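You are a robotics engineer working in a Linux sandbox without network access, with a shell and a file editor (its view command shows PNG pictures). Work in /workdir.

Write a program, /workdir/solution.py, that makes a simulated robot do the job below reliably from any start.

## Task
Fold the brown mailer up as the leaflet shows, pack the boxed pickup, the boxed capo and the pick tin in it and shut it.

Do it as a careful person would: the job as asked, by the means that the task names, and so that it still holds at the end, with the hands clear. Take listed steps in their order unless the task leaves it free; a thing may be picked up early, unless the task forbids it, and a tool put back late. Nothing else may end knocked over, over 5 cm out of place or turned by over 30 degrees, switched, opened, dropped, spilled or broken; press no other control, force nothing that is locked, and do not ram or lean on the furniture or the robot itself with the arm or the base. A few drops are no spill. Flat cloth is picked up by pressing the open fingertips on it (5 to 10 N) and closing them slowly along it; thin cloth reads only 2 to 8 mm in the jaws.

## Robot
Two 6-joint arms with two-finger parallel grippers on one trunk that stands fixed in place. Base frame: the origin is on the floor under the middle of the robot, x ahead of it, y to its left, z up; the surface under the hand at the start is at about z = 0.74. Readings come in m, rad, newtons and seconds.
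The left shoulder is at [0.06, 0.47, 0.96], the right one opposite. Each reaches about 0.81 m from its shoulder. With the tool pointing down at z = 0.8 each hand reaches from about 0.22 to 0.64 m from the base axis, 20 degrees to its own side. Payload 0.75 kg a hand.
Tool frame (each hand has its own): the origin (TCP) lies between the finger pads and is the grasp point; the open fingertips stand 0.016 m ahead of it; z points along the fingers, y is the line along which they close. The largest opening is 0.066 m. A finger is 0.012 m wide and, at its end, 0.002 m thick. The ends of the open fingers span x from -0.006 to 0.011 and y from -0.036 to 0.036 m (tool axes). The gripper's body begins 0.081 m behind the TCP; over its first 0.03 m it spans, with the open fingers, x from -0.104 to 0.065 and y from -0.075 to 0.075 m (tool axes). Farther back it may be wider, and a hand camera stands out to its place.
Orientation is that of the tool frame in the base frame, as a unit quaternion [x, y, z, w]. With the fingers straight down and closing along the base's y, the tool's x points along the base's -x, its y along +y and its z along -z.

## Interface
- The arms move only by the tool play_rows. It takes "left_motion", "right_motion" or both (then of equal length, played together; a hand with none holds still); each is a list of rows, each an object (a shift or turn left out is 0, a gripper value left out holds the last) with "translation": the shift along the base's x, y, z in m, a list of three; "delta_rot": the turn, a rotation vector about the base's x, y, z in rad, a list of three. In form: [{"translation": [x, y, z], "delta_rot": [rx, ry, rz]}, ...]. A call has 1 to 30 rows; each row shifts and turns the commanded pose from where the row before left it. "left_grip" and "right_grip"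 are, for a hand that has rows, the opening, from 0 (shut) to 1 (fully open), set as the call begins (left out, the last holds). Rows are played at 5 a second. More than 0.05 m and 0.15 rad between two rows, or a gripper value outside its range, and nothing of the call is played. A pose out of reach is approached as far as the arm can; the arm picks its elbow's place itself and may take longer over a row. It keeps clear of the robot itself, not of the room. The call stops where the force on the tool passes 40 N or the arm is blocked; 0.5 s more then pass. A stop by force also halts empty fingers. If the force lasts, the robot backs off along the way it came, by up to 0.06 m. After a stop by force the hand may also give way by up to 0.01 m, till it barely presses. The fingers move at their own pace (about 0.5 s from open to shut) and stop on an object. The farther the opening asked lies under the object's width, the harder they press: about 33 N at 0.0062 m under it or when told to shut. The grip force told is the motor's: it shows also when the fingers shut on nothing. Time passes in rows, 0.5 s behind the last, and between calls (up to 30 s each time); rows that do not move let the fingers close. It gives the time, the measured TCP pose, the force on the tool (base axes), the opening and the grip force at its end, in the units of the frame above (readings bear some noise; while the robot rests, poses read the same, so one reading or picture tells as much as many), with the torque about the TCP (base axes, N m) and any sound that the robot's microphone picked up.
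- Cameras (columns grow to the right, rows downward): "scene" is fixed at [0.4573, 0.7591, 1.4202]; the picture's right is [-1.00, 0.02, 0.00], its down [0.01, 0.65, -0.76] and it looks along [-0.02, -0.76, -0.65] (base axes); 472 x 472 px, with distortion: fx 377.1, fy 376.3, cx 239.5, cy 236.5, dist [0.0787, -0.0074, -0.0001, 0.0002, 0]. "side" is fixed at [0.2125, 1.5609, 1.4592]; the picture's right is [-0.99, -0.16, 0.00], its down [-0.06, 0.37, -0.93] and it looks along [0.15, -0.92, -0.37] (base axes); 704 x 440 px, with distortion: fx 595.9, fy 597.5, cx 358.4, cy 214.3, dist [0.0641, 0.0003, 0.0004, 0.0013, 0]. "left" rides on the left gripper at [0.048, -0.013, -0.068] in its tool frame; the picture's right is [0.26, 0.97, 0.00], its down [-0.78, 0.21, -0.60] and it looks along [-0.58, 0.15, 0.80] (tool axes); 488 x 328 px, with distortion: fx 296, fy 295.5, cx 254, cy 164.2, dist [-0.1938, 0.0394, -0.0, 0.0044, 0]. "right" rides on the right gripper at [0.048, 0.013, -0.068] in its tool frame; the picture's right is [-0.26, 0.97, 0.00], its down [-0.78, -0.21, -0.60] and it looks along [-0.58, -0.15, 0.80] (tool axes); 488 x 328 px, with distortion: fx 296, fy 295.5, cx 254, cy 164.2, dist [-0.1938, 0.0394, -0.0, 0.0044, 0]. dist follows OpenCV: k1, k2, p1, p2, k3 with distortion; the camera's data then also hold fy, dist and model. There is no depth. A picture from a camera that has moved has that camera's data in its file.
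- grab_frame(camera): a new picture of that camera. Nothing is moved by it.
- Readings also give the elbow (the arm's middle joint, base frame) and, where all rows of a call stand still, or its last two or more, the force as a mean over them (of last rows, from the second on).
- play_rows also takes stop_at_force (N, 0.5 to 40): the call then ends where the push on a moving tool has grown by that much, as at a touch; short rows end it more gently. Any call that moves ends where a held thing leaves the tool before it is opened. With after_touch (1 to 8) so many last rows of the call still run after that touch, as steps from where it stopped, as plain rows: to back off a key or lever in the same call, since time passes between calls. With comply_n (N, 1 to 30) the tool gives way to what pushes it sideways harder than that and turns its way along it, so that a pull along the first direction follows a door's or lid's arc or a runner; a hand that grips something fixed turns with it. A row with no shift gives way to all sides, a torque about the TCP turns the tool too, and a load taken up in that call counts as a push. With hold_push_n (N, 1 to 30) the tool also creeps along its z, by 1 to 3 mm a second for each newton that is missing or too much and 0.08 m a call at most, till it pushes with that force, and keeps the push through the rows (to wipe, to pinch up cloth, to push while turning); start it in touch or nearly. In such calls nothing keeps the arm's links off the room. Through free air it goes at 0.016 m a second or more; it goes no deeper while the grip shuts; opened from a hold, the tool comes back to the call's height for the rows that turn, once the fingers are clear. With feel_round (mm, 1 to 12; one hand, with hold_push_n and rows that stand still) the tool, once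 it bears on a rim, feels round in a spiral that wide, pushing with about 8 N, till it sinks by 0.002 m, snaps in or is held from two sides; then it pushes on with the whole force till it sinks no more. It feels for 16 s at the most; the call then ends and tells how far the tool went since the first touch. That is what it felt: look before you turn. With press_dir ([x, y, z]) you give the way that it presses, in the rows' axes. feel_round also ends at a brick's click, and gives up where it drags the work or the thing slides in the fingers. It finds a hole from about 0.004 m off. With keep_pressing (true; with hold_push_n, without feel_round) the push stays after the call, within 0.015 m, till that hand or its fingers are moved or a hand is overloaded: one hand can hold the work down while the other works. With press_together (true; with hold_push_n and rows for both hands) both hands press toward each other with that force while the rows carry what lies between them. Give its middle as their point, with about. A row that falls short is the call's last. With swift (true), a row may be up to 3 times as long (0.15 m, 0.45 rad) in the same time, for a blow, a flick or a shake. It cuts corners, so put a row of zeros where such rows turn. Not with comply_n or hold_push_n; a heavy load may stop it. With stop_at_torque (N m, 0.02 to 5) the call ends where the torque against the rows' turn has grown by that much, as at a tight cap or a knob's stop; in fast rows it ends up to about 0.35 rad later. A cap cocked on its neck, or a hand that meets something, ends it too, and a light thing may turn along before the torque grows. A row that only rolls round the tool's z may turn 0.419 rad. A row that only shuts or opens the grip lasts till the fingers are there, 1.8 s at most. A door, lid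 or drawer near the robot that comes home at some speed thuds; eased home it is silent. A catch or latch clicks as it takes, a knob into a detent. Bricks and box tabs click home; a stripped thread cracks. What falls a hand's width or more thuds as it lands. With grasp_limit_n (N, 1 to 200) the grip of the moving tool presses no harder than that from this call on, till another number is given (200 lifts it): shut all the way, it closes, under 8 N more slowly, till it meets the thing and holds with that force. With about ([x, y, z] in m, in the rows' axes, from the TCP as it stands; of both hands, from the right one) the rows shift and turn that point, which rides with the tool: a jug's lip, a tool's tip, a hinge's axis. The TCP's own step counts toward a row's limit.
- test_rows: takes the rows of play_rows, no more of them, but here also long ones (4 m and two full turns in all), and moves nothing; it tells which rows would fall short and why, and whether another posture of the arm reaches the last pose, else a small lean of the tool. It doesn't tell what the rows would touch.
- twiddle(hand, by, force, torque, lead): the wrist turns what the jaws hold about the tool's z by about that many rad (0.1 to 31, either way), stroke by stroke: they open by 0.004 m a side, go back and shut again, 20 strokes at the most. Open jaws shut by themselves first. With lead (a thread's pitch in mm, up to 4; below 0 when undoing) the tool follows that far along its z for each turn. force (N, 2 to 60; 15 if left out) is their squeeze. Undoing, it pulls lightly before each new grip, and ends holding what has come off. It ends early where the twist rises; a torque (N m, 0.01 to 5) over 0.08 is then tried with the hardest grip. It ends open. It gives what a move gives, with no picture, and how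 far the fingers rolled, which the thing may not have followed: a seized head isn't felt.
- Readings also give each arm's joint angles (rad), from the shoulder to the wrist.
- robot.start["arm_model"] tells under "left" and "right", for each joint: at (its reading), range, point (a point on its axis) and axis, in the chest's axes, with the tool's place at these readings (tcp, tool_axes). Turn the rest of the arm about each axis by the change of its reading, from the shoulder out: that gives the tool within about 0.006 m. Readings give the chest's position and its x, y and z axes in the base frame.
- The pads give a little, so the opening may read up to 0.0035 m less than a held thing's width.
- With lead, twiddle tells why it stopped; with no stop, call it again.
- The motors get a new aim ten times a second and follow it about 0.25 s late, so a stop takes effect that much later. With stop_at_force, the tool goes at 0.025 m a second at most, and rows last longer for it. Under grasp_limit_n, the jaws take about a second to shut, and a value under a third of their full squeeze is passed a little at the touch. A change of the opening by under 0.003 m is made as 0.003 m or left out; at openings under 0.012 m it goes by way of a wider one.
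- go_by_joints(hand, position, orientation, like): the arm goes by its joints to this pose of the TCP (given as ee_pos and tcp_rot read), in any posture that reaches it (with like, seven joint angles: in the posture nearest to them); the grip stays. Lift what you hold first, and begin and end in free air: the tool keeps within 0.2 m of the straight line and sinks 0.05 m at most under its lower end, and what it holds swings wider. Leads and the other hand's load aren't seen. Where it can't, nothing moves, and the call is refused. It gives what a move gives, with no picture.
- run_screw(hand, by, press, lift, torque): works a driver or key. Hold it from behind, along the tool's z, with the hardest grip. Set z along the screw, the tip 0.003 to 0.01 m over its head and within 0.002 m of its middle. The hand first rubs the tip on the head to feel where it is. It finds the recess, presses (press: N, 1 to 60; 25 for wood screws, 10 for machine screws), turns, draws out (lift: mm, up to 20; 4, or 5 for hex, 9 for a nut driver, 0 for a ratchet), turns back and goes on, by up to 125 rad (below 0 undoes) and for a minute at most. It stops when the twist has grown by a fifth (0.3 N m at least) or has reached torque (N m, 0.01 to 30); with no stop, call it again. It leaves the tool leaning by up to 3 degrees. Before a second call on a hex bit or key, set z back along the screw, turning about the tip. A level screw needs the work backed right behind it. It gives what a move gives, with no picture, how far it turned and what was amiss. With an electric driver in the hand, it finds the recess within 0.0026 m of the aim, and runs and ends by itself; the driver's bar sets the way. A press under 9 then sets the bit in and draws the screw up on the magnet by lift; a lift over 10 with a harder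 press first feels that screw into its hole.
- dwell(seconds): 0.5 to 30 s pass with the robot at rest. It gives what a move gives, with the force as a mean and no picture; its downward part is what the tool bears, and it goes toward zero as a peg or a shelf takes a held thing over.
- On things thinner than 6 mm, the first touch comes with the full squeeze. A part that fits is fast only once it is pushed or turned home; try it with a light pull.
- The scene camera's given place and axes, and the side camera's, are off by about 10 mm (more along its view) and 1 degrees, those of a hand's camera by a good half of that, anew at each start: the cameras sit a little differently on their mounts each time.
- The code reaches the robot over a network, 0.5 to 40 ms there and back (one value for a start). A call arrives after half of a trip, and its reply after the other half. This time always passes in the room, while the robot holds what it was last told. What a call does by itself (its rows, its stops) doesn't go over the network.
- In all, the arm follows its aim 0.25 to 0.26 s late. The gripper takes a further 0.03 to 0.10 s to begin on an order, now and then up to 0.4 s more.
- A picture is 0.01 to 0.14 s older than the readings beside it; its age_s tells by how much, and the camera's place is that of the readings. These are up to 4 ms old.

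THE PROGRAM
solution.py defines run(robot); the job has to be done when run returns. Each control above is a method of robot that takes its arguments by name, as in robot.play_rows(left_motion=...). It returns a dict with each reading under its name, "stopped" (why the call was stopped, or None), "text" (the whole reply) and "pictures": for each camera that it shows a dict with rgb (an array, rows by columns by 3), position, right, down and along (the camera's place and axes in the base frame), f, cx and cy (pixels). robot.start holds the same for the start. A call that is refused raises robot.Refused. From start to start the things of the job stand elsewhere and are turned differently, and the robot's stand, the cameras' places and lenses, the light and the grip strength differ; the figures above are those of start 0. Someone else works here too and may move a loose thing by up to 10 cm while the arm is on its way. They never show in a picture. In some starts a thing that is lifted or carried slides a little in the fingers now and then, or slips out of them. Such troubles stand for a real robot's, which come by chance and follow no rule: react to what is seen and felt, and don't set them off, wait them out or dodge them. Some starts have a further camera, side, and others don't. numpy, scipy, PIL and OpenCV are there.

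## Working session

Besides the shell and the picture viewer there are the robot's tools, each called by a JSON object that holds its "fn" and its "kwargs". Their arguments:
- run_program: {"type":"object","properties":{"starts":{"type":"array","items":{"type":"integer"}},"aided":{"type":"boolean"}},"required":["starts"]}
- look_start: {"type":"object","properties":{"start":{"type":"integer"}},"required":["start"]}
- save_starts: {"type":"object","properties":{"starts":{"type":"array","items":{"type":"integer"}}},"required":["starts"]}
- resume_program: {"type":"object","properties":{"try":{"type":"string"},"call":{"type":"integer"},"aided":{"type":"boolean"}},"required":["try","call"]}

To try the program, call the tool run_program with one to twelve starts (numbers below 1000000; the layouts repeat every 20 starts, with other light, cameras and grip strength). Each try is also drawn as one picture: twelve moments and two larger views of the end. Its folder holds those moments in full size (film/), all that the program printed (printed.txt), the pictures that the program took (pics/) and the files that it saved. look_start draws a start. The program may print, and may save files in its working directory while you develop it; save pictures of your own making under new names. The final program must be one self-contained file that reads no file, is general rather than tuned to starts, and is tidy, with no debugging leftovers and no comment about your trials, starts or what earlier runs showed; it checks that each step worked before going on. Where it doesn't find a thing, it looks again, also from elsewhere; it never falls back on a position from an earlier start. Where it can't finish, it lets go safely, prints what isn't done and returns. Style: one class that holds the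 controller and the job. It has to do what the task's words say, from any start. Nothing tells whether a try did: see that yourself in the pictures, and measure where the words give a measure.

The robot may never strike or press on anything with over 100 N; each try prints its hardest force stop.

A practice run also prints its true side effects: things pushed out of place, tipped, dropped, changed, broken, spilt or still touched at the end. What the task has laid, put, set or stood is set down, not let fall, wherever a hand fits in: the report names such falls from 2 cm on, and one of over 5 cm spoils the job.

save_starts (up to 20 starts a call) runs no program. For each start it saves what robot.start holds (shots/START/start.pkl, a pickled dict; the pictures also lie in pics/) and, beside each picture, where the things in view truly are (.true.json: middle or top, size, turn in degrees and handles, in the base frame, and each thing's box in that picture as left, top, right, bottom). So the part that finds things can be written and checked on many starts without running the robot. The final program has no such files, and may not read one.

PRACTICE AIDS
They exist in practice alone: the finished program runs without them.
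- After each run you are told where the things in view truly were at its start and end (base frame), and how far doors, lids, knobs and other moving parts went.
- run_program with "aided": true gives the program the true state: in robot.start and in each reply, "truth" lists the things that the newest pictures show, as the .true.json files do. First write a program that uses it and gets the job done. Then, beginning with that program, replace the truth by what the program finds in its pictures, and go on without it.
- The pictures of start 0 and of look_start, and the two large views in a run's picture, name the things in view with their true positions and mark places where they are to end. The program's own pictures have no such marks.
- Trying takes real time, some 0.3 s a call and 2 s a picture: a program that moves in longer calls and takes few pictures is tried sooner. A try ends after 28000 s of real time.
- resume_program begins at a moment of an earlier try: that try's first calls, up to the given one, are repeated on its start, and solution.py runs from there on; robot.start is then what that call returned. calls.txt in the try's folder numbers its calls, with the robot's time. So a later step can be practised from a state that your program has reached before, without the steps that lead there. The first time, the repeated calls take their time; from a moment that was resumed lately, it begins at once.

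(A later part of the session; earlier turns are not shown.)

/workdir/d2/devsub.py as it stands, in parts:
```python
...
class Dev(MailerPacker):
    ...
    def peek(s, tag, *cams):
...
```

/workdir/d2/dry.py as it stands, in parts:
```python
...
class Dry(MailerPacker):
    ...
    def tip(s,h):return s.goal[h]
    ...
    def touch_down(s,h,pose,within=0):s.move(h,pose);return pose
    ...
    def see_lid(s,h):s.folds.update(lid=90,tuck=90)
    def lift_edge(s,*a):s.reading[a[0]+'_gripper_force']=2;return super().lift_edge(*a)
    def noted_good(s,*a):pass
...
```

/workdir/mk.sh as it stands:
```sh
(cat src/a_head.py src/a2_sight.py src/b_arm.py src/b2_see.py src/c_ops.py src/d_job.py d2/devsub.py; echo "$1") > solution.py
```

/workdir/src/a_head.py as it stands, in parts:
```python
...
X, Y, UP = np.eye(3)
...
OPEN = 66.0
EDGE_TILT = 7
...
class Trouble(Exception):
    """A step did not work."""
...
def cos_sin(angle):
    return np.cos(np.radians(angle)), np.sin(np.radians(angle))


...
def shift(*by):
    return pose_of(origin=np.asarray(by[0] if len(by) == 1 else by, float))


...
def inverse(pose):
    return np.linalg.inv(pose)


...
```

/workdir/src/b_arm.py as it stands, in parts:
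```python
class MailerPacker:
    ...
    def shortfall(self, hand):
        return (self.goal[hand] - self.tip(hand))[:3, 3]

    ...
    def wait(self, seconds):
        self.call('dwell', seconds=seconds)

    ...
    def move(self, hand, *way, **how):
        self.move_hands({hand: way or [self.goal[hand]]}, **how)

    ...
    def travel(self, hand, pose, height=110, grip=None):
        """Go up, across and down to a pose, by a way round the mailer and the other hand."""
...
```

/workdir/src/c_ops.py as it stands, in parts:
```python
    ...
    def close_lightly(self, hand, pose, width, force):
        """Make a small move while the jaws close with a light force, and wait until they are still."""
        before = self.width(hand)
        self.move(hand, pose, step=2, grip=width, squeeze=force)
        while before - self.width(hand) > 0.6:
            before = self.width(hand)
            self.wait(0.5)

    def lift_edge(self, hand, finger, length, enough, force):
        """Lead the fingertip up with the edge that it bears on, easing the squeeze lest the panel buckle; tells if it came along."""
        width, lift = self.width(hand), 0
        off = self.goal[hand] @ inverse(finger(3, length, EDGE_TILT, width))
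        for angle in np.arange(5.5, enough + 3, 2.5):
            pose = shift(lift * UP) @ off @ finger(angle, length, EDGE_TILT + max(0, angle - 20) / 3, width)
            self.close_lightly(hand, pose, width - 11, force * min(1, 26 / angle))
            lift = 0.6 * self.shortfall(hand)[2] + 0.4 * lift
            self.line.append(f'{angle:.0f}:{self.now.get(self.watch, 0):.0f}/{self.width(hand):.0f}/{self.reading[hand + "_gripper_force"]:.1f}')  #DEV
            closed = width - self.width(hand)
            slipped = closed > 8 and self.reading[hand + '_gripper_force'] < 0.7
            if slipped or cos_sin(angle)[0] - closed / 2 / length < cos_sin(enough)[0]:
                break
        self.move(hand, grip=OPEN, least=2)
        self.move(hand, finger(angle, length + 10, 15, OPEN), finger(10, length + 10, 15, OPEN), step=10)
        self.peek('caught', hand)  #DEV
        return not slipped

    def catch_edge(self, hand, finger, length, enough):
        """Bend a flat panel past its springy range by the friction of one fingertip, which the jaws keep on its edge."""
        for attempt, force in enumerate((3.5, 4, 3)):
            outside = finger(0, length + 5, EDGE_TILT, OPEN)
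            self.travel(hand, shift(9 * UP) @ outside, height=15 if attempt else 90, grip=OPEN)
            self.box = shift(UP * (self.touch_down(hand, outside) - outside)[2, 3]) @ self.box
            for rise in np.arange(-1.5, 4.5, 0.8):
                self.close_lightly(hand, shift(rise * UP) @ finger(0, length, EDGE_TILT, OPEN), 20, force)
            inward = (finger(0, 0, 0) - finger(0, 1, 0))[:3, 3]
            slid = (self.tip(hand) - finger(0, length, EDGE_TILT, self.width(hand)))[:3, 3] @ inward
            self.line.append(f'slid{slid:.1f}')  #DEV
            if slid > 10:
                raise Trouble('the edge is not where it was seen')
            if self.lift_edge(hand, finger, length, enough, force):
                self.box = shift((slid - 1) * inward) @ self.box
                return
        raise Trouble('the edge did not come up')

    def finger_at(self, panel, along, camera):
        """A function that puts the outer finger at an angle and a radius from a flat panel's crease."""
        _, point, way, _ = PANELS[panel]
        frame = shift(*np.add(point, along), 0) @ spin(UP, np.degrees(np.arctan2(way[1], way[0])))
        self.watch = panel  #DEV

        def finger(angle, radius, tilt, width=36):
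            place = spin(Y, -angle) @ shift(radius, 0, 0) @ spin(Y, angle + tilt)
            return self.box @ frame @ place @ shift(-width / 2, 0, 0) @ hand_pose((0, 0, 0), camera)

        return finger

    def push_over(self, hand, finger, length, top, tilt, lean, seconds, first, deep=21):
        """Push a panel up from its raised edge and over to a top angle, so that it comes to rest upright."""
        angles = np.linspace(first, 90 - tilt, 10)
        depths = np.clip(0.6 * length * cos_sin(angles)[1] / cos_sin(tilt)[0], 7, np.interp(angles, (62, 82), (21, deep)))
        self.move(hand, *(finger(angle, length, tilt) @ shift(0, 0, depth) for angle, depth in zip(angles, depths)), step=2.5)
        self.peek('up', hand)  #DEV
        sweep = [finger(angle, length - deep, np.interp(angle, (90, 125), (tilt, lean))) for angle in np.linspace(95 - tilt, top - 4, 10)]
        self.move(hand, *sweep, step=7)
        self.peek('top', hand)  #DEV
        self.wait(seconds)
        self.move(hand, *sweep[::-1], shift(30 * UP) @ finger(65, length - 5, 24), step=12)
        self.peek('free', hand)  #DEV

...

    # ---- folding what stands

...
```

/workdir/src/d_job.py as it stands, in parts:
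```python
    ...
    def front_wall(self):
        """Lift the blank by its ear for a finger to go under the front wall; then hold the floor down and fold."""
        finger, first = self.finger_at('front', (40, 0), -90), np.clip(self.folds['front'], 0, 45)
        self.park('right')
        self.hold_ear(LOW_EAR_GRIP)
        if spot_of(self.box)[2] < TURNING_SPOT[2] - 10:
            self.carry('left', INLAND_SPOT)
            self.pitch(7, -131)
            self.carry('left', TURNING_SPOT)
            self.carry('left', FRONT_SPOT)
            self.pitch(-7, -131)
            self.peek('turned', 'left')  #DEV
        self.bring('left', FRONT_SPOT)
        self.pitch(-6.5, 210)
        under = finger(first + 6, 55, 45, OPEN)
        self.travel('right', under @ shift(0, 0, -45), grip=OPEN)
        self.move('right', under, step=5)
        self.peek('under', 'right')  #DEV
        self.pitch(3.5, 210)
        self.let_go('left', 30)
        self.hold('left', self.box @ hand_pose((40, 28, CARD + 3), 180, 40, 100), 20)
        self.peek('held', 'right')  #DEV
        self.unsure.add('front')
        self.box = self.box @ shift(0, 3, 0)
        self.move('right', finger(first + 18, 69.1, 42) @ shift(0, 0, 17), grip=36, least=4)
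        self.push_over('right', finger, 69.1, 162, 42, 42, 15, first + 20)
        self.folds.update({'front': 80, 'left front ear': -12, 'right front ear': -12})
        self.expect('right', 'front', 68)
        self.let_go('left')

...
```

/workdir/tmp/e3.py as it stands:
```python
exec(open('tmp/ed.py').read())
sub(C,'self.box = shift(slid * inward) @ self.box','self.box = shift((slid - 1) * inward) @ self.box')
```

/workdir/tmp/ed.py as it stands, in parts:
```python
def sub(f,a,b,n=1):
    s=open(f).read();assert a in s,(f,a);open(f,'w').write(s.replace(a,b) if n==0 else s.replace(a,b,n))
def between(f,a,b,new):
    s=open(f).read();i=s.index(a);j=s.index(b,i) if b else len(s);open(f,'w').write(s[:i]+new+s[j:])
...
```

```bash
cd /workdir && cp -r src src_bak8 && cat > tmp/e1.py <<'E'
exec(open('tmp/ed.py').read())
between(C,"    def lift_edge(","    def finger_at(",'''    def lift_edge(self, hand, finger, length, enough, force):
        """Lead the fingertip up with the edge that it bears on, easing the squeeze lest the panel buckle; tells if it came along."""
        width, lift = self.width(hand), 0
        off = self.goal[hand] @ inverse(finger(3, length, EDGE_TILT, width))
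        for angle in np.arange(5.5, enough + 3, 2.5):
            pose = shift(lift * UP) @ off @ finger(angle, length, EDGE_TILT + max(0, angle - 20) / 3, width)
            self.close_lightly(hand, pose, width - 11, force * min(1, 26 / angle))
            lift = 0.6 * self.shortfall(hand)[2] + 0.4 * lift
            self.line.append(f'{angle:.0f}:{self.now.get(self.watch, 0):.0f}/{self.width(hand):.0f}/{self.reading[hand + "_gripper_force"]:.1f}')  #DEV
            closed = width - self.width(hand)
            if closed > 8 and self.reading[hand + '_gripper_force'] < 0.7:
                self.move(hand, grip=OPEN, least=2)
                self.move(hand, finger(angle, length + 10, 15, OPEN), finger(10, length + 10, 15, OPEN), step=10)
                self.peek('slipped', hand)  #DEV
                return False
            if cos_sin(angle)[0] - closed / 2 / length < cos_sin(enough)[0]:
                break
        self.peek('caught', hand)  #DEV
        return True

    def catch_edge(self, hand, finger, length, enough):
        """Raise a flat panel by the friction of one fingertip, which the jaws keep on its edge."""
        for attempt, force in enumerate((3.5, 4, 3)):
            outside = finger(0, length + 5, EDGE_TILT, OPEN)
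            self.travel(hand, shift(9 * UP) @ outside, height=15 if attempt else 90, grip=OPEN)
            self.box = shift(UP * (self.touch_down(hand, outside) - outside)[2, 3]) @ self.box
            for rise in np.arange(-1.5, 4.5, 0.8):
                self.close_lightly(hand, shift(rise * UP) @ finger(0, length, EDGE_TILT, OPEN), 20, force)
            inward = (finger(0, 0, 0) - finger(0, 1, 0))[:3, 3]
            slid = (self.tip(hand) - finger(0, length, EDGE_TILT, self.width(hand)))[:3, 3] @ inward
            self.line.append(f'slid{slid:.1f}')  #DEV
            if slid > 10:
                raise Trouble('the edge is not where it was seen')
            if self.lift_edge(hand, finger, length, enough, force):
                self.box = shift((slid - 1) * inward) @ self.box
                return
        raise Trouble('the edge did not come up')

''')
between(C,"    def push_over(","    # ---- folding what stands",'''    def push_over(self, hand, finger, length, angles, tilts, depths, seconds):
        """Push a raised panel upright and on to a top angle, so that it comes to rest upright.

        The angles are the first and the top one; the finger's tilts and depths are those before and after upright.
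        """
        (first, top), (tilt, lean), deep = angles, tilts, depths[1]
        rise = np.linspace((first, depths[0]), (90 - tilt, deep), 8)[1:]
        self.move(hand, *(finger(angle, length, tilt) @ shift(0, 0, depth) for angle, depth in rise), step=2.5, turn=3)
        self.peek('up', hand)  #DEV
        sweep = [finger(angle, length - deep, np.interp(angle, (90, 125), (tilt, lean))) for angle in np.linspace(95 - tilt, top - 4, 10)]
        self.move(hand, *sweep, step=7)
        self.peek('top', hand)  #DEV
        self.wait(seconds)
        self.move(hand, *sweep[::-1], shift(30 * UP) @ finger(65, length - 5, 24), step=12)
        self.peek('free', hand)  #DEV

    def fold_flat(self, hand, panel, along, length, camera, top, lean, seconds):
        """Fold up a flap. A side wall is pushed low down, or it might bend at the second of its twin creases."""
        first, deep, width = (40, 29, 54) if 'top' in panel else (33, 21, 36)
        finger, depth = self.finger_at(panel, along, camera), 0
        self.unsure.add(panel)
        if self.folds[panel] < 12:
            self.catch_edge(hand, finger, length, first)
            width = self.width(hand)
            self.move(hand, grip=width)
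        else:
            first, depth = min(self.folds[panel] - 5, 50), min(self.folds[panel], 20)
            self.travel(hand, finger(first, length + 20, 24, width), grip=width)
            self.move(hand, finger(first - depth / 2, length + 5, 24, width), step=4)
        self.push_over(hand, functools.partial(finger, width=width), length, (first, top), (self.hook_tilt if 'top' in panel else 24, lean), (depth, deep), seconds)
        self.folds[panel] = 96 if 'top' in panel else 91

''')
sub(J,"self.push_over('right', finger, 69.1, 162, 42, 42, 15, first + 20)","self.push_over('right', finger, 69.1, (first + 17, 162), (42, 42), (20, 21), 15)")
E
python tmp/e1.py; cat tmp/ed.py; grep -n "key = \|INJECT" d2/devsub.py | head -3; cat d2/dry.py | head -40
```

```text
def sub(f,a,b,n=1):
    s=open(f).read();assert a in s,(f,a);open(f,'w').write(s.replace(a,b) if n==0 else s.replace(a,b,n))
def between(f,a,b,new):
    s=open(f).read();i=s.index(a);j=s.index(b,i) if b else len(s);open(f,'w').write(s[:i]+new+s[j:])
H,S,A,B,C,J,D='src/a_head.py','src/a2_sight.py','src/b_arm.py','src/b2_see.py','src/c_ops.py','src/d_job.py','d2/devsub.py'
91:        key = m and tuple(round(c * 1000) for c in m[0]['centre'][:2])
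92:        if key and kind in INJECT.get(key, ()) and kind not in s.__dict__.setdefault('injected', set()):
93:            s.injected.add(kind); print('INJECT', kind, s.n); return True
"""dry run of the job: reach slack, hand-hand and hand-card clearance.  args: [from to] [dx dy dyaw]"""
import sys,pickle,json,glob,numpy as np,traceback,cv2,collections
sys.path.insert(0,'/workdir/d2')
from vl import *
import vl
vl.G['BEYOND_REACH']=-99
def grid6(a,b,c,d,e,f,s=9):
    return np.stack(np.meshgrid(*[np.linspace(p,q,max(2,int(abs(q-p)/s)+1)) for p,q in((a,b),(c,d),(e,f))]),-1).reshape(-1,3)
_C={}
def parts(w):
    w=round(w/2)*2
    if w not in _C:
        P={}
        for g,n in((1,'f+'),(-1,'f-')):
            P[n]=np.vstack([grid6(-3.5-26.5*min(1,d/64),8.5+18.5*min(1,d/64),g*w/2,g*(w/2+2+min(d,64)*.3),16-d,16-d) for d in np.arange(0,91,6)])
        P['rail']=grid6(-25,25,-76,76,-75,-102);P['cam']=grid6(38,62,-34,34,-68,-92);P['house']=grid6(-115,-25,-30,30,-90,-137);P['wrist']=grid6(-30,30,-35,35,-102,-230,14)
        _C[w]=(np.vstack(list(P.values()))-[2.5,0,16],np.array([k for k,v in P.items() for _ in v]))
    return _C[w]
def edges(o):
    o=cv2.convexHull(np.array(o,np.float32))[:,0].astype(float);d=np.roll(o,-1,0)-o;n=unit(np.c_[d[:,1],-d[:,0]]);return n,(n*o).sum(1)
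ED={k:edges(v[3]) for k,v in PANELS.items()}
def clear(folds,pose,w,lim=10,skip=()):
    P,N=parts(w);P=apply(pose,P);out={}
    for n,T in panel_poses(folds).items():
        if n is None or n in skip or (abs(T-np.eye(4)).max()<.02):continue
        Q=apply(inverse(T),P);d=np.hypot(np.maximum(0,(Q[:,:2]@ED[n][0].T-ED[n][1]).max(1)),np.maximum(0,abs(Q[:,2]-1.5)-1.5));i=d.argmin()
        if d[i]<lim:out[N[i]+':'+brief(n)]=round(d[i])
    m=np.char.str_len(N)>2;i=P[m,2].argmin()
    if P[m][i,2]<lim:out[N[m][i]+':table']=round(P[m][i,2])
    return out
def apart(a,wa,b,wb):
    (P,N),(Q,M)=parts(wa),parts(wb);d,i=cKDTree(apply(a,P)).query(apply(b,Q));j=d.argmin();return round(d[j]),str(N[i[j]]),str(M[j])
SKIP=('move','move_hands','play','order','<dictcomp>','<module>','succeeds')
class Dry(MailerPacker):
    rec=[];w={'left':66,'right':66};n=0;line=[];now={};off=np.zeros(3);watch=None
    def call(s,control,**k):s.n+=1;return {'stopped':None}
    adrift=set()
    def go_home(s,h):s.goal[h]=s.sent[h]=hand_pose((330,-300*SIDE[h],950),180);s.push[h]=np.zeros(3)
    def tip(s,h):return s.goal[h]
    def width(s,h):return s.w[h]
```

```bash
cd /workdir && cat >> d2/devsub.py <<'E'
def _tilt(s):
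    m = [t for t in s.start0.get('truth') or [] if t['name'] == 'brown mailer']
    t = 24 if (round(m[0]['centre'][0] * 1000) + ('left' in s.watch)) % 2 else 10
    print('tilt', t); return t
Dev.hook_tilt = property(_tilt)
E
sed -n 40,80p d2/dry.py; sh mk.sh 'UNTIL=4'; python -c "import ast;ast.parse(open('solution.py').read())"
```

```text
    def width(s,h):return s.w[h]
    def touch_down(s,h,pose,within=0):s.move(h,pose);return pose
    def move_hands(s,ways,**k):
        if k.get('grip') is not None:
            for h in ways:s.w[h]=54 if (k.get('squeeze') or 200)<5 and k['grip']>10 else 42 if k.get('squeeze')==14 else max(k['grip'],1)
        super().move_hands(ways,**k)
    def order(s,h,pose,push):
        s.goal[h],s.push[h]=pose,push;st=[f.name for f in traceback.extract_stack() if f.filename=='<string>' and f.name not in SKIP]
        s.rec.append(dict(tag='/'.join(st[:3])+('~' if 'travel' in st else ''),h=h,goal=dict(s.goal),w=dict(s.w),box=s.box,folds=dict(s.folds)));return pose
    def turn(s,hand,panel,fold,angle,step=7):
        for a in np.linspace(s.folds[fold],angle,int(abs(angle-s.folds[fold])/step)+2)[1:]:
            grip=inverse(s.on_panel(panel,np.eye(4)))@s.goal[hand];s.folds[fold]=a;s.move(hand,s.on_panel(panel,grip))
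    def carry(s,h,spot):super().carry(h,np.array(spot)+s.off)
    def lies_at(s,spot,within=0):return (abs(spot_of(s.box)-spot-s.off)<1).all()
    def latch(s,h,p):s.move(h,p,shift(-8*UP)@p,grip=9);s.pinching.add(h)
    def peek(s,*a):pass
    def see_lid(s,h):s.folds.update(lid=90,tuck=90)
    def lift_edge(s,*a):s.reading[a[0]+'_gripper_force']=2;return super().lift_edge(*a)
    def noted_good(s,*a):pass
    def look(s,h,steady=0):s.park(h);s.unsure.clear()
    def expect(s,h,*a):s.look(h)
    def survey(s):s.box=on_table(*FLAT_SPOT+s.off)
    def pack(s,name):
        if not s.lies_at(PACK_SPOT):s.bring_by_wall(PACK_SPOT);s.let_go('right',30,70)
        s.park('left');s.w['right']=GOODS[name][0][1];s.place(name,GOODS[name][0])
def fresh(n=13):
    class R:start=pickle.load(open(f'/workdir/shots/{n}/start.pkl','rb'));Refused=KeyError
    d=Dry(R);d.reading=dict(d.reading)
    for h in HANDS:d.go_home(h)
    return d
def report(d,rec,every=2,full=True):
    S=collections.OrderedDict()
    for r in rec:S.setdefault((r['tag'],r['h']),[]).append(r)
    for (tag,h),R in S.items():
        sl=d.slack(h,np.array([r['goal'][h] for r in R])[:,None]).min();ap=(99,);cl={}
        for r in (R[::every]+R[-1:])*full:
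            a,b=r['goal']['left'],r['goal']['right']
            if np.linalg.norm((a-b)[:3,3])<380:ap=min(ap,apart(a,r['w']['left'],b,r['w']['right']))
            if not tag.endswith(('carry','drag','slide','bring')):
              for k,v in clear(r['folds'],inverse(r['box'])@r['goal'][h],r['w'][h]).items():
                if k[0]!='f' or '~' in tag:cl[k]=min(v,cl.get(k,99))
```

{"fn": "run_program", "kwargs": {"starts": [700,511,518,505,510,614,605,708], "aided": true}}

```text
start 700: the program ran to its end; ended at 1432 s after 1018 calls; force stops 3, the hardest at 40 N; side effects: order box is still touched; picture: runs/074_start700/film.png
truly, at the start (base frame, m): brown mailer middle [0.358, 0.155, 0.741], turned -122.0 degrees; boxed pickup middle [0.353, -0.239, 0.76], turned -81.0 degrees; brown mailer inside top [0.361, 0.153, 0.743], turned -122.0 degrees; boxed capo middle [0.505, -0.215, 0.758], turned -81.0 degrees; pick tin middle [0.429, -0.227, 0.757], turned -81.0 degrees; red goods board middle [0.427, -0.228, 0.744], turned -81.0 degrees; brown mailer right outer wall middle [0.284, 0.038, 0.741], turned to 0.0 degrees (shut 90.0, open 0.0); brown mailer right back ear middle [0.369, -0.004, 0.741], turned to 0.0 degrees (shut 90.0, open 0.0); brown mailer back wall middle [0.439, 0.103, 0.741], turned to -0.0 degrees (shut 90.0, open 0.0); brown mailer right wall top middle [0.264, 0.006, 0.741], turned to 0.0 degrees (shut 90.0, open 0.0); brown mailer right lid wing middle [0.456, -0.047, 0.741], turned to 0.0 degrees (shut 90.0, open 0.0); brown mailer right front ear middle [0.209, 0.098, 0.741], turned to -0.0 degrees (shut 90.0, open 0.0); brown mailer front wall middle [0.277, 0.206, 0.741], turned to 0.0 degrees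 (shut 90.0, open 0.0); brown mailer right inner wall middle [0.244, -0.025, 0.741], turned to 0.0 degrees (shut 90.0, open 0.0); brown mailer lid middle [0.519, 0.053, 0.741], turned to -0.0 degrees (shut 90.0, open 0.0); brown mailer left outer wall middle [0.431, 0.271, 0.741], turned to 0.0 degrees (shut 90.0, open 0.0)
truly, at the end (base frame, m): brown mailer middle [0.28, 0.207, 0.741], turned -92.0 degrees; boxed pickup middle [0.353, -0.239, 0.76], turned -81.0 degrees; brown mailer inside top [0.284, 0.207, 0.743], turned -92.0 degrees; boxed capo middle [0.505, -0.215, 0.758], turned -81.0 degrees; pick tin middle [0.429, -0.227, 0.757], turned -81.0 degrees; brown mailer right outer wall middle [0.275, 0.07, 0.742], turned to 0.0 degrees (shut 90.0, open 0.0); brown mailer right back ear middle [0.371, 0.105, 0.769], turned to 92.4 degrees (shut 90.0, open 0.0); brown mailer right wall top middle [0.273, 0.032, 0.742], turned to -0.0 degrees (shut 90.0, open 0.0); brown mailer right front ear middle [0.181, 0.084, 0.742], turned to -0.0 degrees (shut 90.0, open 0.0); brown mailer front wall middle [0.185, 0.211, 0.742], turned to 0.1 degrees (shut 90.0, open 0.0); brown mailer back wall middle [0.376, 0.204, 0.741], turned to 0.0 degrees (shut 90.0, open 0.0); brown mailer right inner wall middle [0.272, -0.006, 0.742], turned to -0.0 degrees (shut 90.0, open 0.0); brown mailer left back ear middle [0.379, 0.303, 0.769], turned to 90.8 degrees (shut 90.0, open 0.0); brown mailer right lid wing middle [0.466, 0.082, 0.742], turned to 0.3 degrees (shut 90.0, open 0.0); brown mailer left outer wall middle [0.285, 0.344, 0.752], turned to 18.1 degrees (shut 90.0, open 0.0); brown mailer lid middle [0.471, 0.2, 0.741], turned to -0.0 degrees (shut 90.0, open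 0.0)
truly, parts that move: brown mailer right outer wall turns from 90 (shut) to 0 (open) degrees: 0 at the start, 0 to 0.3 on the way, 0 at the end; brown mailer right back ear turns from 90 (shut) to 0 (open) degrees: 0 at the start, 0 to 155.4 on the way, 92.4 at the end; brown mailer back wall turns from 90 (shut) to 0 (open) degrees: -0 at the start, -0.2 to -0 on the way, 0 at the end; brown mailer right wall top turns from 90 (shut) to 0 (open) degrees: 0 at the start, 0 to 0 on the way, -0 at the end; brown mailer right lid wing turns from 90 (shut) to 0 (open) degrees: 0 at the start, 0 to 0.3 on the way, 0.3 at the end; brown mailer right front ear turns from 90 (shut) to 0 (open) degrees: -0 at the start, -0 to -0 on the way, -0 at the end; brown mailer front wall turns from 90 (shut) to 0 (open) degrees: 0 at the start, 0 to 0.1 on the way, 0.1 at the end; brown mailer right inner wall turns from 90 (shut) to 0 (open) degrees: 0 at the start, 0 to 0 on the way, -0 at the end
TROUBLE 295 the arm was stopped: stopped in row 17 (right hand): the force on the tool passed its limit at 40 N (the readings are from after the stop); the commanded pose is now the measured one ['right_back_ear', 'fold_up', 'fold_flat', 'push_over']
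TROUBLE 434 the arm was stopped: stopped in row 22 (left hand): the force on the tool passed its limit at 40 N (the readings are from after the stop); the commanded pose is now the measured one ['left_hook', 'fold_up', 'fold_flat', 'push_over']
TROUBLE 567 the edge did not come up ['left_hook', 'fold_up', 'fold_flat', 'catch_edge']
TROUBLE 711 the edge did not come up ['left_hook', 'fold_up', 'fold_flat', 'catch_edge']
TROUBLE 843 the arm was stopped: stopped in row 19 (right hand): the force on the tool passed its limit at 40 N (the readings are from after the stop); the commanded pose is now the measured one ['left_hook', 'fold_up', 'fold_flat', 'push_over']
WRONG 881 False {'left top': 14} {'left top': 36} [1. 0. 1.]
WRONG 950 False {'left top': 26} {'left top': 61} [-0. -1.  1.]
TROUBLE 950 the left top panel stands at 61 degrees ['left_hook', 'fold_up', 'expect']
WRONG 967 False {'left top': 26} {'left top': 63} [-1. -1.  0.]
WRONG 980 False {'left top': 26} {'left top': 63} [-0.  1.  0.]
WRONG 1015 False {'left top': 29} {'left top': 50} [1. 0. 0.]
TROUBLE 1015 the left top panel stands at 50 degrees ['left_hook', 'fold_up', 'expect']
last done: folding the right back ear cpu 72

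start 511: the program ran to its end; ended at 1076 s after 679 calls; force stops 0; side effects: none; picture: runs/074_start511/film.png
truly, at the start (base frame, m): brown mailer middle [0.321, 0.233, 0.741], turned -106.0 degrees; boxed pickup middle [0.342, -0.241, 0.76], turned -25.0 degrees; brown mailer inside top [0.325, 0.232, 0.743], turned -106.0 degrees; boxed capo middle [0.406, -0.101, 0.758], turned -25.0 degrees; pick tin middle [0.374, -0.171, 0.757], turned -25.0 degrees; brown mailer back wall middle [0.413, 0.206, 0.741], turned to -0.0 degrees (shut 90.0, open 0.0); brown mailer left back ear middle [0.448, 0.329, 0.741], turned to 0.0 degrees (shut 90.0, open 0.0); red goods board middle [0.373, -0.173, 0.744], turned -25.0 degrees; brown mailer left outer wall middle [0.36, 0.366, 0.741], turned to 0.0 degrees (shut 90.0, open 0.0); brown mailer lid middle [0.503, 0.18, 0.741], turned to -0.0 degrees (shut 90.0, open 0.0); brown mailer left lid wing middle [0.537, 0.292, 0.741], turned to 0.0 degrees (shut 90.0, open 0.0); brown mailer left wall top middle [0.371, 0.402, 0.741], turned to 0.0 degrees (shut 90.0, open 0.0); brown mailer left inner wall middle [0.381, 0.438, 0.741], turned to 0.0 degrees (shut 90.0, open 0.0); brown mailer right back ear middle [0.375, 0.084, 0.741], turned to 0.0 degrees (shut 90.0, open 0.0); brown mailer front wall middle [0.229, 0.261, 0.741], turned to 0.0 degrees (shut 90.0, open 0.0); brown mailer left front ear middle [0.266, 0.383, 0.741], turned to -0.0 degrees (shut 90.0, open 0.0)
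truly, at the end (base frame, m): brown mailer middle [0.3, 0.237, 0.742], turned -92.0 degrees; boxed pickup middle [0.342, -0.241, 0.76], turned -25.0 degrees; brown mailer inside top [0.304, 0.237, 0.743], turned -92.0 degrees; boxed capo middle [0.406, -0.101, 0.758], turned -25.0 degrees; pick tin middle [0.374, -0.171, 0.757], turned -25.0 degrees; brown mailer left back ear middle [0.399, 0.331, 0.769], turned to 92.4 degrees (shut 90.0, open 0.0); brown mailer left outer wall middle [0.306, 0.375, 0.742], turned to 0.1 degrees (shut 90.0, open 0.0); brown mailer left inner wall middle [0.307, 0.405, 0.782], turned to 5.7 degrees (shut 90.0, open 0.0); brown mailer back wall middle [0.396, 0.233, 0.742], turned to -0.0 degrees (shut 90.0, open 0.0); brown mailer left wall top middle [0.307, 0.409, 0.745], turned to 91.1 degrees (shut 90.0, open 0.0); brown mailer front wall middle [0.204, 0.241, 0.742], turned to 0.1 degrees (shut 90.0, open 0.0); brown mailer left front ear middle [0.211, 0.368, 0.742], turned to 0.0 degrees (shut 90.0, open 0.0); brown mailer right inner wall middle [0.293, 0.064, 0.776], turned to 92.3 degrees (shut 90.0, open 0.0); brown mailer right outer wall middle [0.294, 0.099, 0.742], turned to 0.0 degrees (shut 90.0, open 0.0); brown mailer right back ear middle [0.39, 0.135, 0.769], turned to 93.8 degrees (shut 90.0, open 0.0); brown mailer right wall top middle [0.292, 0.061, 0.742], turned to 8.2 degrees (shut 90.0, open 0.0)
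truly, parts that move: brown mailer back wall turns from 90 (shut) to 0 (open) degrees: -0 at the start, -0.1 to 0.1 on the way, -0 at the end; brown mailer left back ear turns from 90 (shut) to 0 (open) degrees: 0 at the start, 0 to 154.9 on the way, 92.4 at the end; brown mailer left outer wall turns from 90 (shut) to 0 (open) degrees: 0 at the start, 0 to 12.2 on the way, 0.1 at the end; brown mailer lid turns from 90 (shut) to 0 (open) degrees: -0 at the start, -0 to 0.2 on the way, 0 at the end; brown mailer left lid wing turns from 90 (shut) to 0 (open) degrees: 0 at the start, 0 to 0.1 on the way, 0.1 at the end; brown mailer left wall top turns from 90 (shut) to 0 (open) degrees: 0 at the start, 0 to 156.3 on the way, 91.1 at the end; brown mailer left inner wall turns from 90 (shut) to 0 (open) degrees: 0 at the start, 0 to 16.5 on the way, 5.7 at the end; brown mailer right back ear turns from 90 (shut) to 0 (open) degrees: 0 at the start, 0 to 157.1 on the way, 93.8 at the end
TROUBLE 194 the left back ear panel stands at 9 degrees ['left_back_ear', 'fold_up', 'expect']
TROUBLE 330 the right back ear panel stands at 14 degrees ['right_back_ear', 'fold_up', 'expect']
TROUBLE 463 the left top panel stands at 7 degrees ['left_hook', 'fold_up', 'expect']
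WRONG 634 False {'right top': 97} {'right top': 63} [1. 1. 0.]
TROUBLE 634 the right top panel stands at 63 degrees ['right_hook', 'fold_up', 'expect']
WRONG 650 False {'right top': 97} {'right top': 63} [-2. -0.  0.]
WRONG 662 False {'right top': 96} {'right top': 71} [ 0.  1. -0.]
last done: creasing the right side wall cpu 48

start 518: the program ran to its end; ended at 1646 s after 1090 calls; force stops 6, the hardest at 40 N; side effects: order box is still touched; order box right inner is still touched; picture: runs/074_start518/film.png
truly, at the start (base frame, m): brown mailer middle [0.353, 0.311, 0.741], turned -102.0 degrees; boxed pickup middle [0.402, -0.142, 0.76], turned 80.0 degrees; brown mailer inside top [0.357, 0.31, 0.743], turned -102.0 degrees; boxed capo middle [0.25, -0.116, 0.758], turned 80.0 degrees; pick tin middle [0.326, -0.129, 0.757], turned 80.0 degrees; brown mailer left back ear middle [0.472, 0.416, 0.741], turned to 0.0 degrees (shut 90.0, open 0.0); brown mailer left outer wall middle [0.382, 0.446, 0.741], turned to 0.0 degrees (shut 90.0, open 0.0); brown mailer back wall middle [0.447, 0.291, 0.741], turned to -0.0 degrees (shut 90.0, open 0.0); brown mailer left wall top middle [0.39, 0.483, 0.741], turned to 0.0 degrees (shut 90.0, open 0.0); brown mailer left lid wing middle [0.564, 0.386, 0.741], turned to 0.0 degrees (shut 90.0, open 0.0); brown mailer left inner wall middle [0.398, 0.52, 0.741], turned to 0.0 degrees (shut 90.0, open 0.0); red goods board middle [0.328, -0.129, 0.744], turned 80.0 degrees; brown mailer lid middle [0.539, 0.271, 0.741], turned to -0.0 degrees (shut 90.0, open 0.0); brown mailer left front ear middle [0.287, 0.456, 0.741], turned to -0.0 degrees (shut 90.0, open 0.0); brown mailer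 front wall middle [0.259, 0.331, 0.741], turned to 0.0 degrees (shut 90.0, open 0.0); brown mailer right inner wall middle [0.308, 0.103, 0.741], turned to 0.0 degrees (shut 90.0, open 0.0)
truly, at the end (base frame, m): brown mailer middle [0.3, 0.247, 0.741], turned -92.0 degrees; boxed pickup middle [0.402, -0.142, 0.76], turned 81.0 degrees; brown mailer inside top [0.304, 0.247, 0.743], turned -92.0 degrees; boxed capo middle [0.25, -0.118, 0.758], turned 81.0 degrees; pick tin middle [0.326, -0.13, 0.757], turned 81.0 degrees; brown mailer right wall top middle [0.295, 0.078, 0.772], turned to 25.0 degrees (shut 90.0, open 0.0); brown mailer right outer wall middle [0.296, 0.112, 0.755], turned to 23.4 degrees (shut 90.0, open 0.0); brown mailer right inner wall middle [0.294, 0.06, 0.804], turned to 14.1 degrees (shut 90.0, open 0.0); brown mailer right back ear middle [0.392, 0.145, 0.769], turned to 91.6 degrees (shut 90.0, open 0.0); brown mailer left outer wall middle [0.305, 0.385, 0.742], turned to 0.2 degrees (shut 90.0, open 0.0); brown mailer back wall middle [0.396, 0.244, 0.742], turned to 0.0 degrees (shut 90.0, open 0.0); brown mailer front wall middle [0.204, 0.25, 0.742], turned to 0.0 degrees (shut 90.0, open 0.0); brown mailer left back ear middle [0.398, 0.342, 0.769], turned to 93.2 degrees (shut 90.0, open 0.0); brown mailer right front ear middle [0.202, 0.122, 0.742], turned to 0.4 degrees (shut 90.0, open 0.0); brown mailer left inner wall middle [0.305, 0.415, 0.782], turned to 6.8 degrees (shut 90.0, open 0.0); brown mailer left front ear middle [0.21, 0.377, 0.742], turned to 1.0 degrees (shut 90.0, open 0.0)
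truly, parts that move: brown mailer left back ear turns from 90 (shut) to 0 (open) degrees: 0 at the start, 0 to 156.4 on the way, 93.2 at the end; brown mailer left outer wall turns from 90 (shut) to 0 (open) degrees: 0 at the start, 0 to 12.6 on the way, 0.2 at the end; brown mailer back wall turns from 90 (shut) to 0 (open) degrees: -0 at the start, -0.2 to 0.1 on the way, 0 at the end; brown mailer left wall top turns from 90 (shut) to 0 (open) degrees: 0 at the start, 0 to 156 on the way, 89.9 at the end; brown mailer left lid wing turns from 90 (shut) to 0 (open) degrees: 0 at the start, 0 to 1 on the way, 1 at the end; brown mailer left inner wall turns from 90 (shut) to 0 (open) degrees: 0 at the start, 0 to 18.1 on the way, 6.8 at the end; brown mailer lid turns from 90 (shut) to 0 (open) degrees: -0 at the start, -0 to 0.2 on the way, -0 at the end; brown mailer left front ear turns from 90 (shut) to 0 (open) degrees: -0 at the start, -0 to 1.1 on the way, 1 at the end
 'fold_up', 'fold_flat', 'push_over']
WRONG 740 False {'right top': 15} {'right top': 38} [-1.  1.  1.]
WRONG 752 False {'right top': 15} {'right top': 41} [ 1. -2.  1.]
WRONG 760 False {'right top': 15} {'right top': 41} [-0. -2.  1.]
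WRONG 772 False {'right top': 15} {'right top': 41} [ 1. -0.  0.]
TROUBLE 778 the arm was stopped: stopped in row 18 (right hand): the force on the tool passed its limit at 40 N (the readings are from after the stop); the commanded pose is now the measured one ['right_hook', 'fold_up', 'fold_flat', 'push_over']
WRONG 816 False {'right top': 15} {'right top': 40} [-1.  0.  0.]
WRONG 828 False {'right top': 15} {'right top': 40} [1. 1. 0.]
WRONG 836 False {'right top': 15} {'right top': 40} [-1.  0.  1.]
WRONG 848 False {'right top': 15} {'right top': 37} [1. 1. 0.]
TROUBLE 854 the arm was stopped: stopped in row 17 (right hand): the force on the tool passed its limit at 40 N (the readings are from after the stop); the commanded pose is now the measured one ['right_hook', 'fold_up', 'fold_flat', 'push_over']
WRONG 895 False {'right top': 15} {'right top': 52} [-1.  1.  1.]
WRONG 907 False {'right top': 15} {'right top': 52} [ 1. -0. -0.]
WRONG 915 False {'right top': 15} {'right top': 52} [-2. -2.  1.]
WRONG 927 False {'right top': 15} {'right top': 41} [1. 1. 0.]
TROUBLE 933 the arm was stopped: stopped in row 17 (right hand): the force on the tool passed its limit at 40 N (the readings are from after the stop); the commanded pose is now the measured one ['right_hook', 'fold_up', 'fold_flat', 'push_over']
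WRONG 971 False {'right top': 15} {'right top': 40} [-2.  1.  1.]
WRONG 983 False {'right top': 15} {'right top': 40} [-1. -1.  0.]
WRONG 991 False {'right top': 15} {'right top': 40} [-0. -0.  0.]
WRONG 1004 False {'right top': 15} {'right top': 40} [ 4. -1.  2.]
TROUBLE 1010 the arm was stopped: stopped in row 19 (right hand): the force on the tool passed its limit at 40 N (the readings are from after the stop); the commanded pose is now the measured one ['right_hook', 'fold_up', 'fold_flat', 'push_over']
WRONG 1048 False {'right top': 16} {'right top': 40} [-2.  0.  0.]
WRONG 1081 False {'right top': 16} {'right top': 42} [2. 3. 0.]
TROUBLE 1087 the arm was stopped: stopped in row 19 (right hand): the force on the tool passed its limit at 40 N (the readings are from after the stop); the commanded pose is now the measured one ['right_hook', 'fold_up', 'fold_flat', 'push_over']
last done: creasing the left side wall cpu 89

start 505: the program ran to its end; ended at 1406 s after 886 calls; force stops 4, the hardest at 40 N; side effects: order box is still touched; picture: runs/074_start505/film.png
truly, at the start (base frame, m): brown mailer middle [0.307, 0.24, 0.741], turned -77.0 degrees; boxed pickup middle [0.345, -0.133, 0.76], turned -132.0 degrees; brown mailer inside top [0.311, 0.241, 0.743], turned -77.0 degrees; boxed capo middle [0.46, -0.235, 0.758], turned -132.0 degrees; pick tin middle [0.403, -0.184, 0.757], turned -132.0 degrees; red goods board middle [0.401, -0.183, 0.744], turned -132.0 degrees; brown mailer back wall middle [0.401, 0.261, 0.741], turned to -0.0 degrees (shut 90.0, open 0.0); brown mailer right back ear middle [0.428, 0.136, 0.741], turned to 0.0 degrees (shut 90.0, open 0.0); brown mailer right outer wall middle [0.338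, 0.105, 0.741], turned to 0.0 degrees (shut 90.0, open 0.0); brown mailer right wall top middle [0.346, 0.068, 0.741], turned to 0.0 degrees (shut 90.0, open 0.0); brown mailer front wall middle [0.214, 0.219, 0.741], turned to 0.0 degrees (shut 90.0, open 0.0); brown mailer lid middle [0.493, 0.281, 0.741], turned to -0.0 degrees (shut 90.0, open 0.0); brown mailer right inner wall middle [0.354, 0.032, 0.741], turned to 0.0 degrees (shut 90.0, open 0.0); brown mailer right lid wing middle [0.519, 0.166, 0.741], turned to 0.0 degrees (shut 90.0, open 0.0); brown mailer right front ear middle [0.243, 0.095, 0.741], turned to -0.0 degrees (shut 90.0, open 0.0); brown mailer left back ear middle [0.372, 0.385, 0.741], turned to 0.0 degrees (shut 90.0, open 0.0)
truly, at the end (base frame, m): brown mailer middle [0.304, 0.245, 0.741], turned -92.0 degrees; boxed pickup middle [0.345, -0.133, 0.76], turned -132.0 degrees; brown mailer inside top [0.308, 0.245, 0.743], turned -92.0 degrees; boxed capo middle [0.46, -0.235, 0.758], turned -132.0 degrees; pick tin middle [0.403, -0.184, 0.757], turned -132.0 degrees; brown mailer front wall middle [0.208, 0.249, 0.742], turned to 0.0 degrees (shut 90.0, open 0.0); brown mailer left outer wall middle [0.309, 0.383, 0.742], turned to 0.1 degrees (shut 90.0, open 0.0); brown mailer back wall middle [0.4, 0.241, 0.742], turned to 0.0 degrees (shut 90.0, open 0.0); brown mailer left back ear middle [0.403, 0.34, 0.769], turned to 91.9 degrees (shut 90.0, open 0.0); brown mailer left front ear middle [0.214, 0.376, 0.742], turned to 0.8 degrees (shut 90.0, open 0.0); brown mailer left inner wall middle [0.311, 0.419, 0.777], turned to 82.1 degrees (shut 90.0, open 0.0); brown mailer left wall top middle [0.311, 0.421, 0.743], turned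 to 16.0 degrees (shut 90.0, open 0.0); brown mailer right inner wall middle [0.296, 0.045, 0.786], turned to 2.6 degrees (shut 90.0, open 0.0); brown mailer right back ear middle [0.395, 0.142, 0.769], turned to 91.2 degrees (shut 90.0, open 0.0); brown mailer right outer wall middle [0.299, 0.108, 0.75], turned to 13.7 degrees (shut 90.0, open 0.0); brown mailer right wall top middle [0.297, 0.072, 0.76], turned to 27.7 degrees (shut 90.0, open 0.0)
truly, parts that move: brown mailer back wall turns from 90 (shut) to 0 (open) degrees: -0 at the start, -0.4 to 0.3 on the way, 0 at the end; brown mailer right back ear turns from 90 (shut) to 0 (open) degrees: 0 at the start, 0 to 154.1 on the way, 91.2 at the end; brown mailer right outer wall turns from 90 (shut) to 0 (open) degrees: 0 at the start, 0 to 43.1 on the way, 13.7 at the end; brown mailer right wall top turns from 90 (shut) to 0 (open) degrees: 0 at the start, 0 to 52.5 on the way, 27.7 at the end; brown mailer front wall turns from 90 (shut) to 0 (open) degrees: 0 at the start, 0 to 0.1 on the way, 0 at the end; brown mailer lid turns from 90 (shut) to 0 (open) degrees: -0 at the start, -0.3 to 0.4 on the way, -0 at the end; brown mailer right inner wall turns from 90 (shut) to 0 (open) degrees: 0 at the start, -0.1 to 15.1 on the way, 2.6 at the end; brown mailer right lid wing turns from 90 (shut) to 0 (open) degrees: 0 at the start, 0 to 0.4 on the way, 0.3 at the end
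TROUBLE 218 the left back ear panel stands at 11 degrees ['left_back_ear', 'fold_up', 'expect']
TROUBLE 418 the arm was stopped: stopped in row 19 (left hand): the force on the tool passed its limit at 40 N (the readings are from after the stop); the commanded pose is now the measured one ['left_hook', 'fold_up', 'fold_flat', 'push_over']
TROUBLE 525 the right top panel stands at 6 degrees ['right_hook', 'fold_up', 'expect']
TROUBLE 594 the arm was stopped: stopped in row 19 (right hand): the force on the tool passed its limit at 40 N (the readings are from after the stop); the commanded pose is now the measured one ['right_hook', 'fold_up', 'fold_flat', 'push_over']
WRONG 634 False {'right top': 12} {'right top': 58} [-0.  2.  0.]
WRONG 646 False {'right top': 12} {'right top': 58} [ 0.  0. -0.]
WRONG 654 False {'right top': 12} {'right top': 59} [ 1.  2. -0.]
WRONG 667 False {'right top': 12} {'right top': 57} [-0.  1. -0.]
TROUBLE 671 the arm was stopped: stopped in row 23 (left hand): the force on the tool passed its limit at 40 N (the readings are from after the stop); the commanded pose is now the measured one ['right_hook', 'fold_up', 'fold_flat', 'push_over']
TROUBLE 729 the arm was stopped: stopped in row 18 (right hand): the force on the tool passed its limit at 40 N (the readings are from after the stop); the commanded pose is now the measured one ['right_hook', 'fold_up', 'fold_flat', 'push_over']
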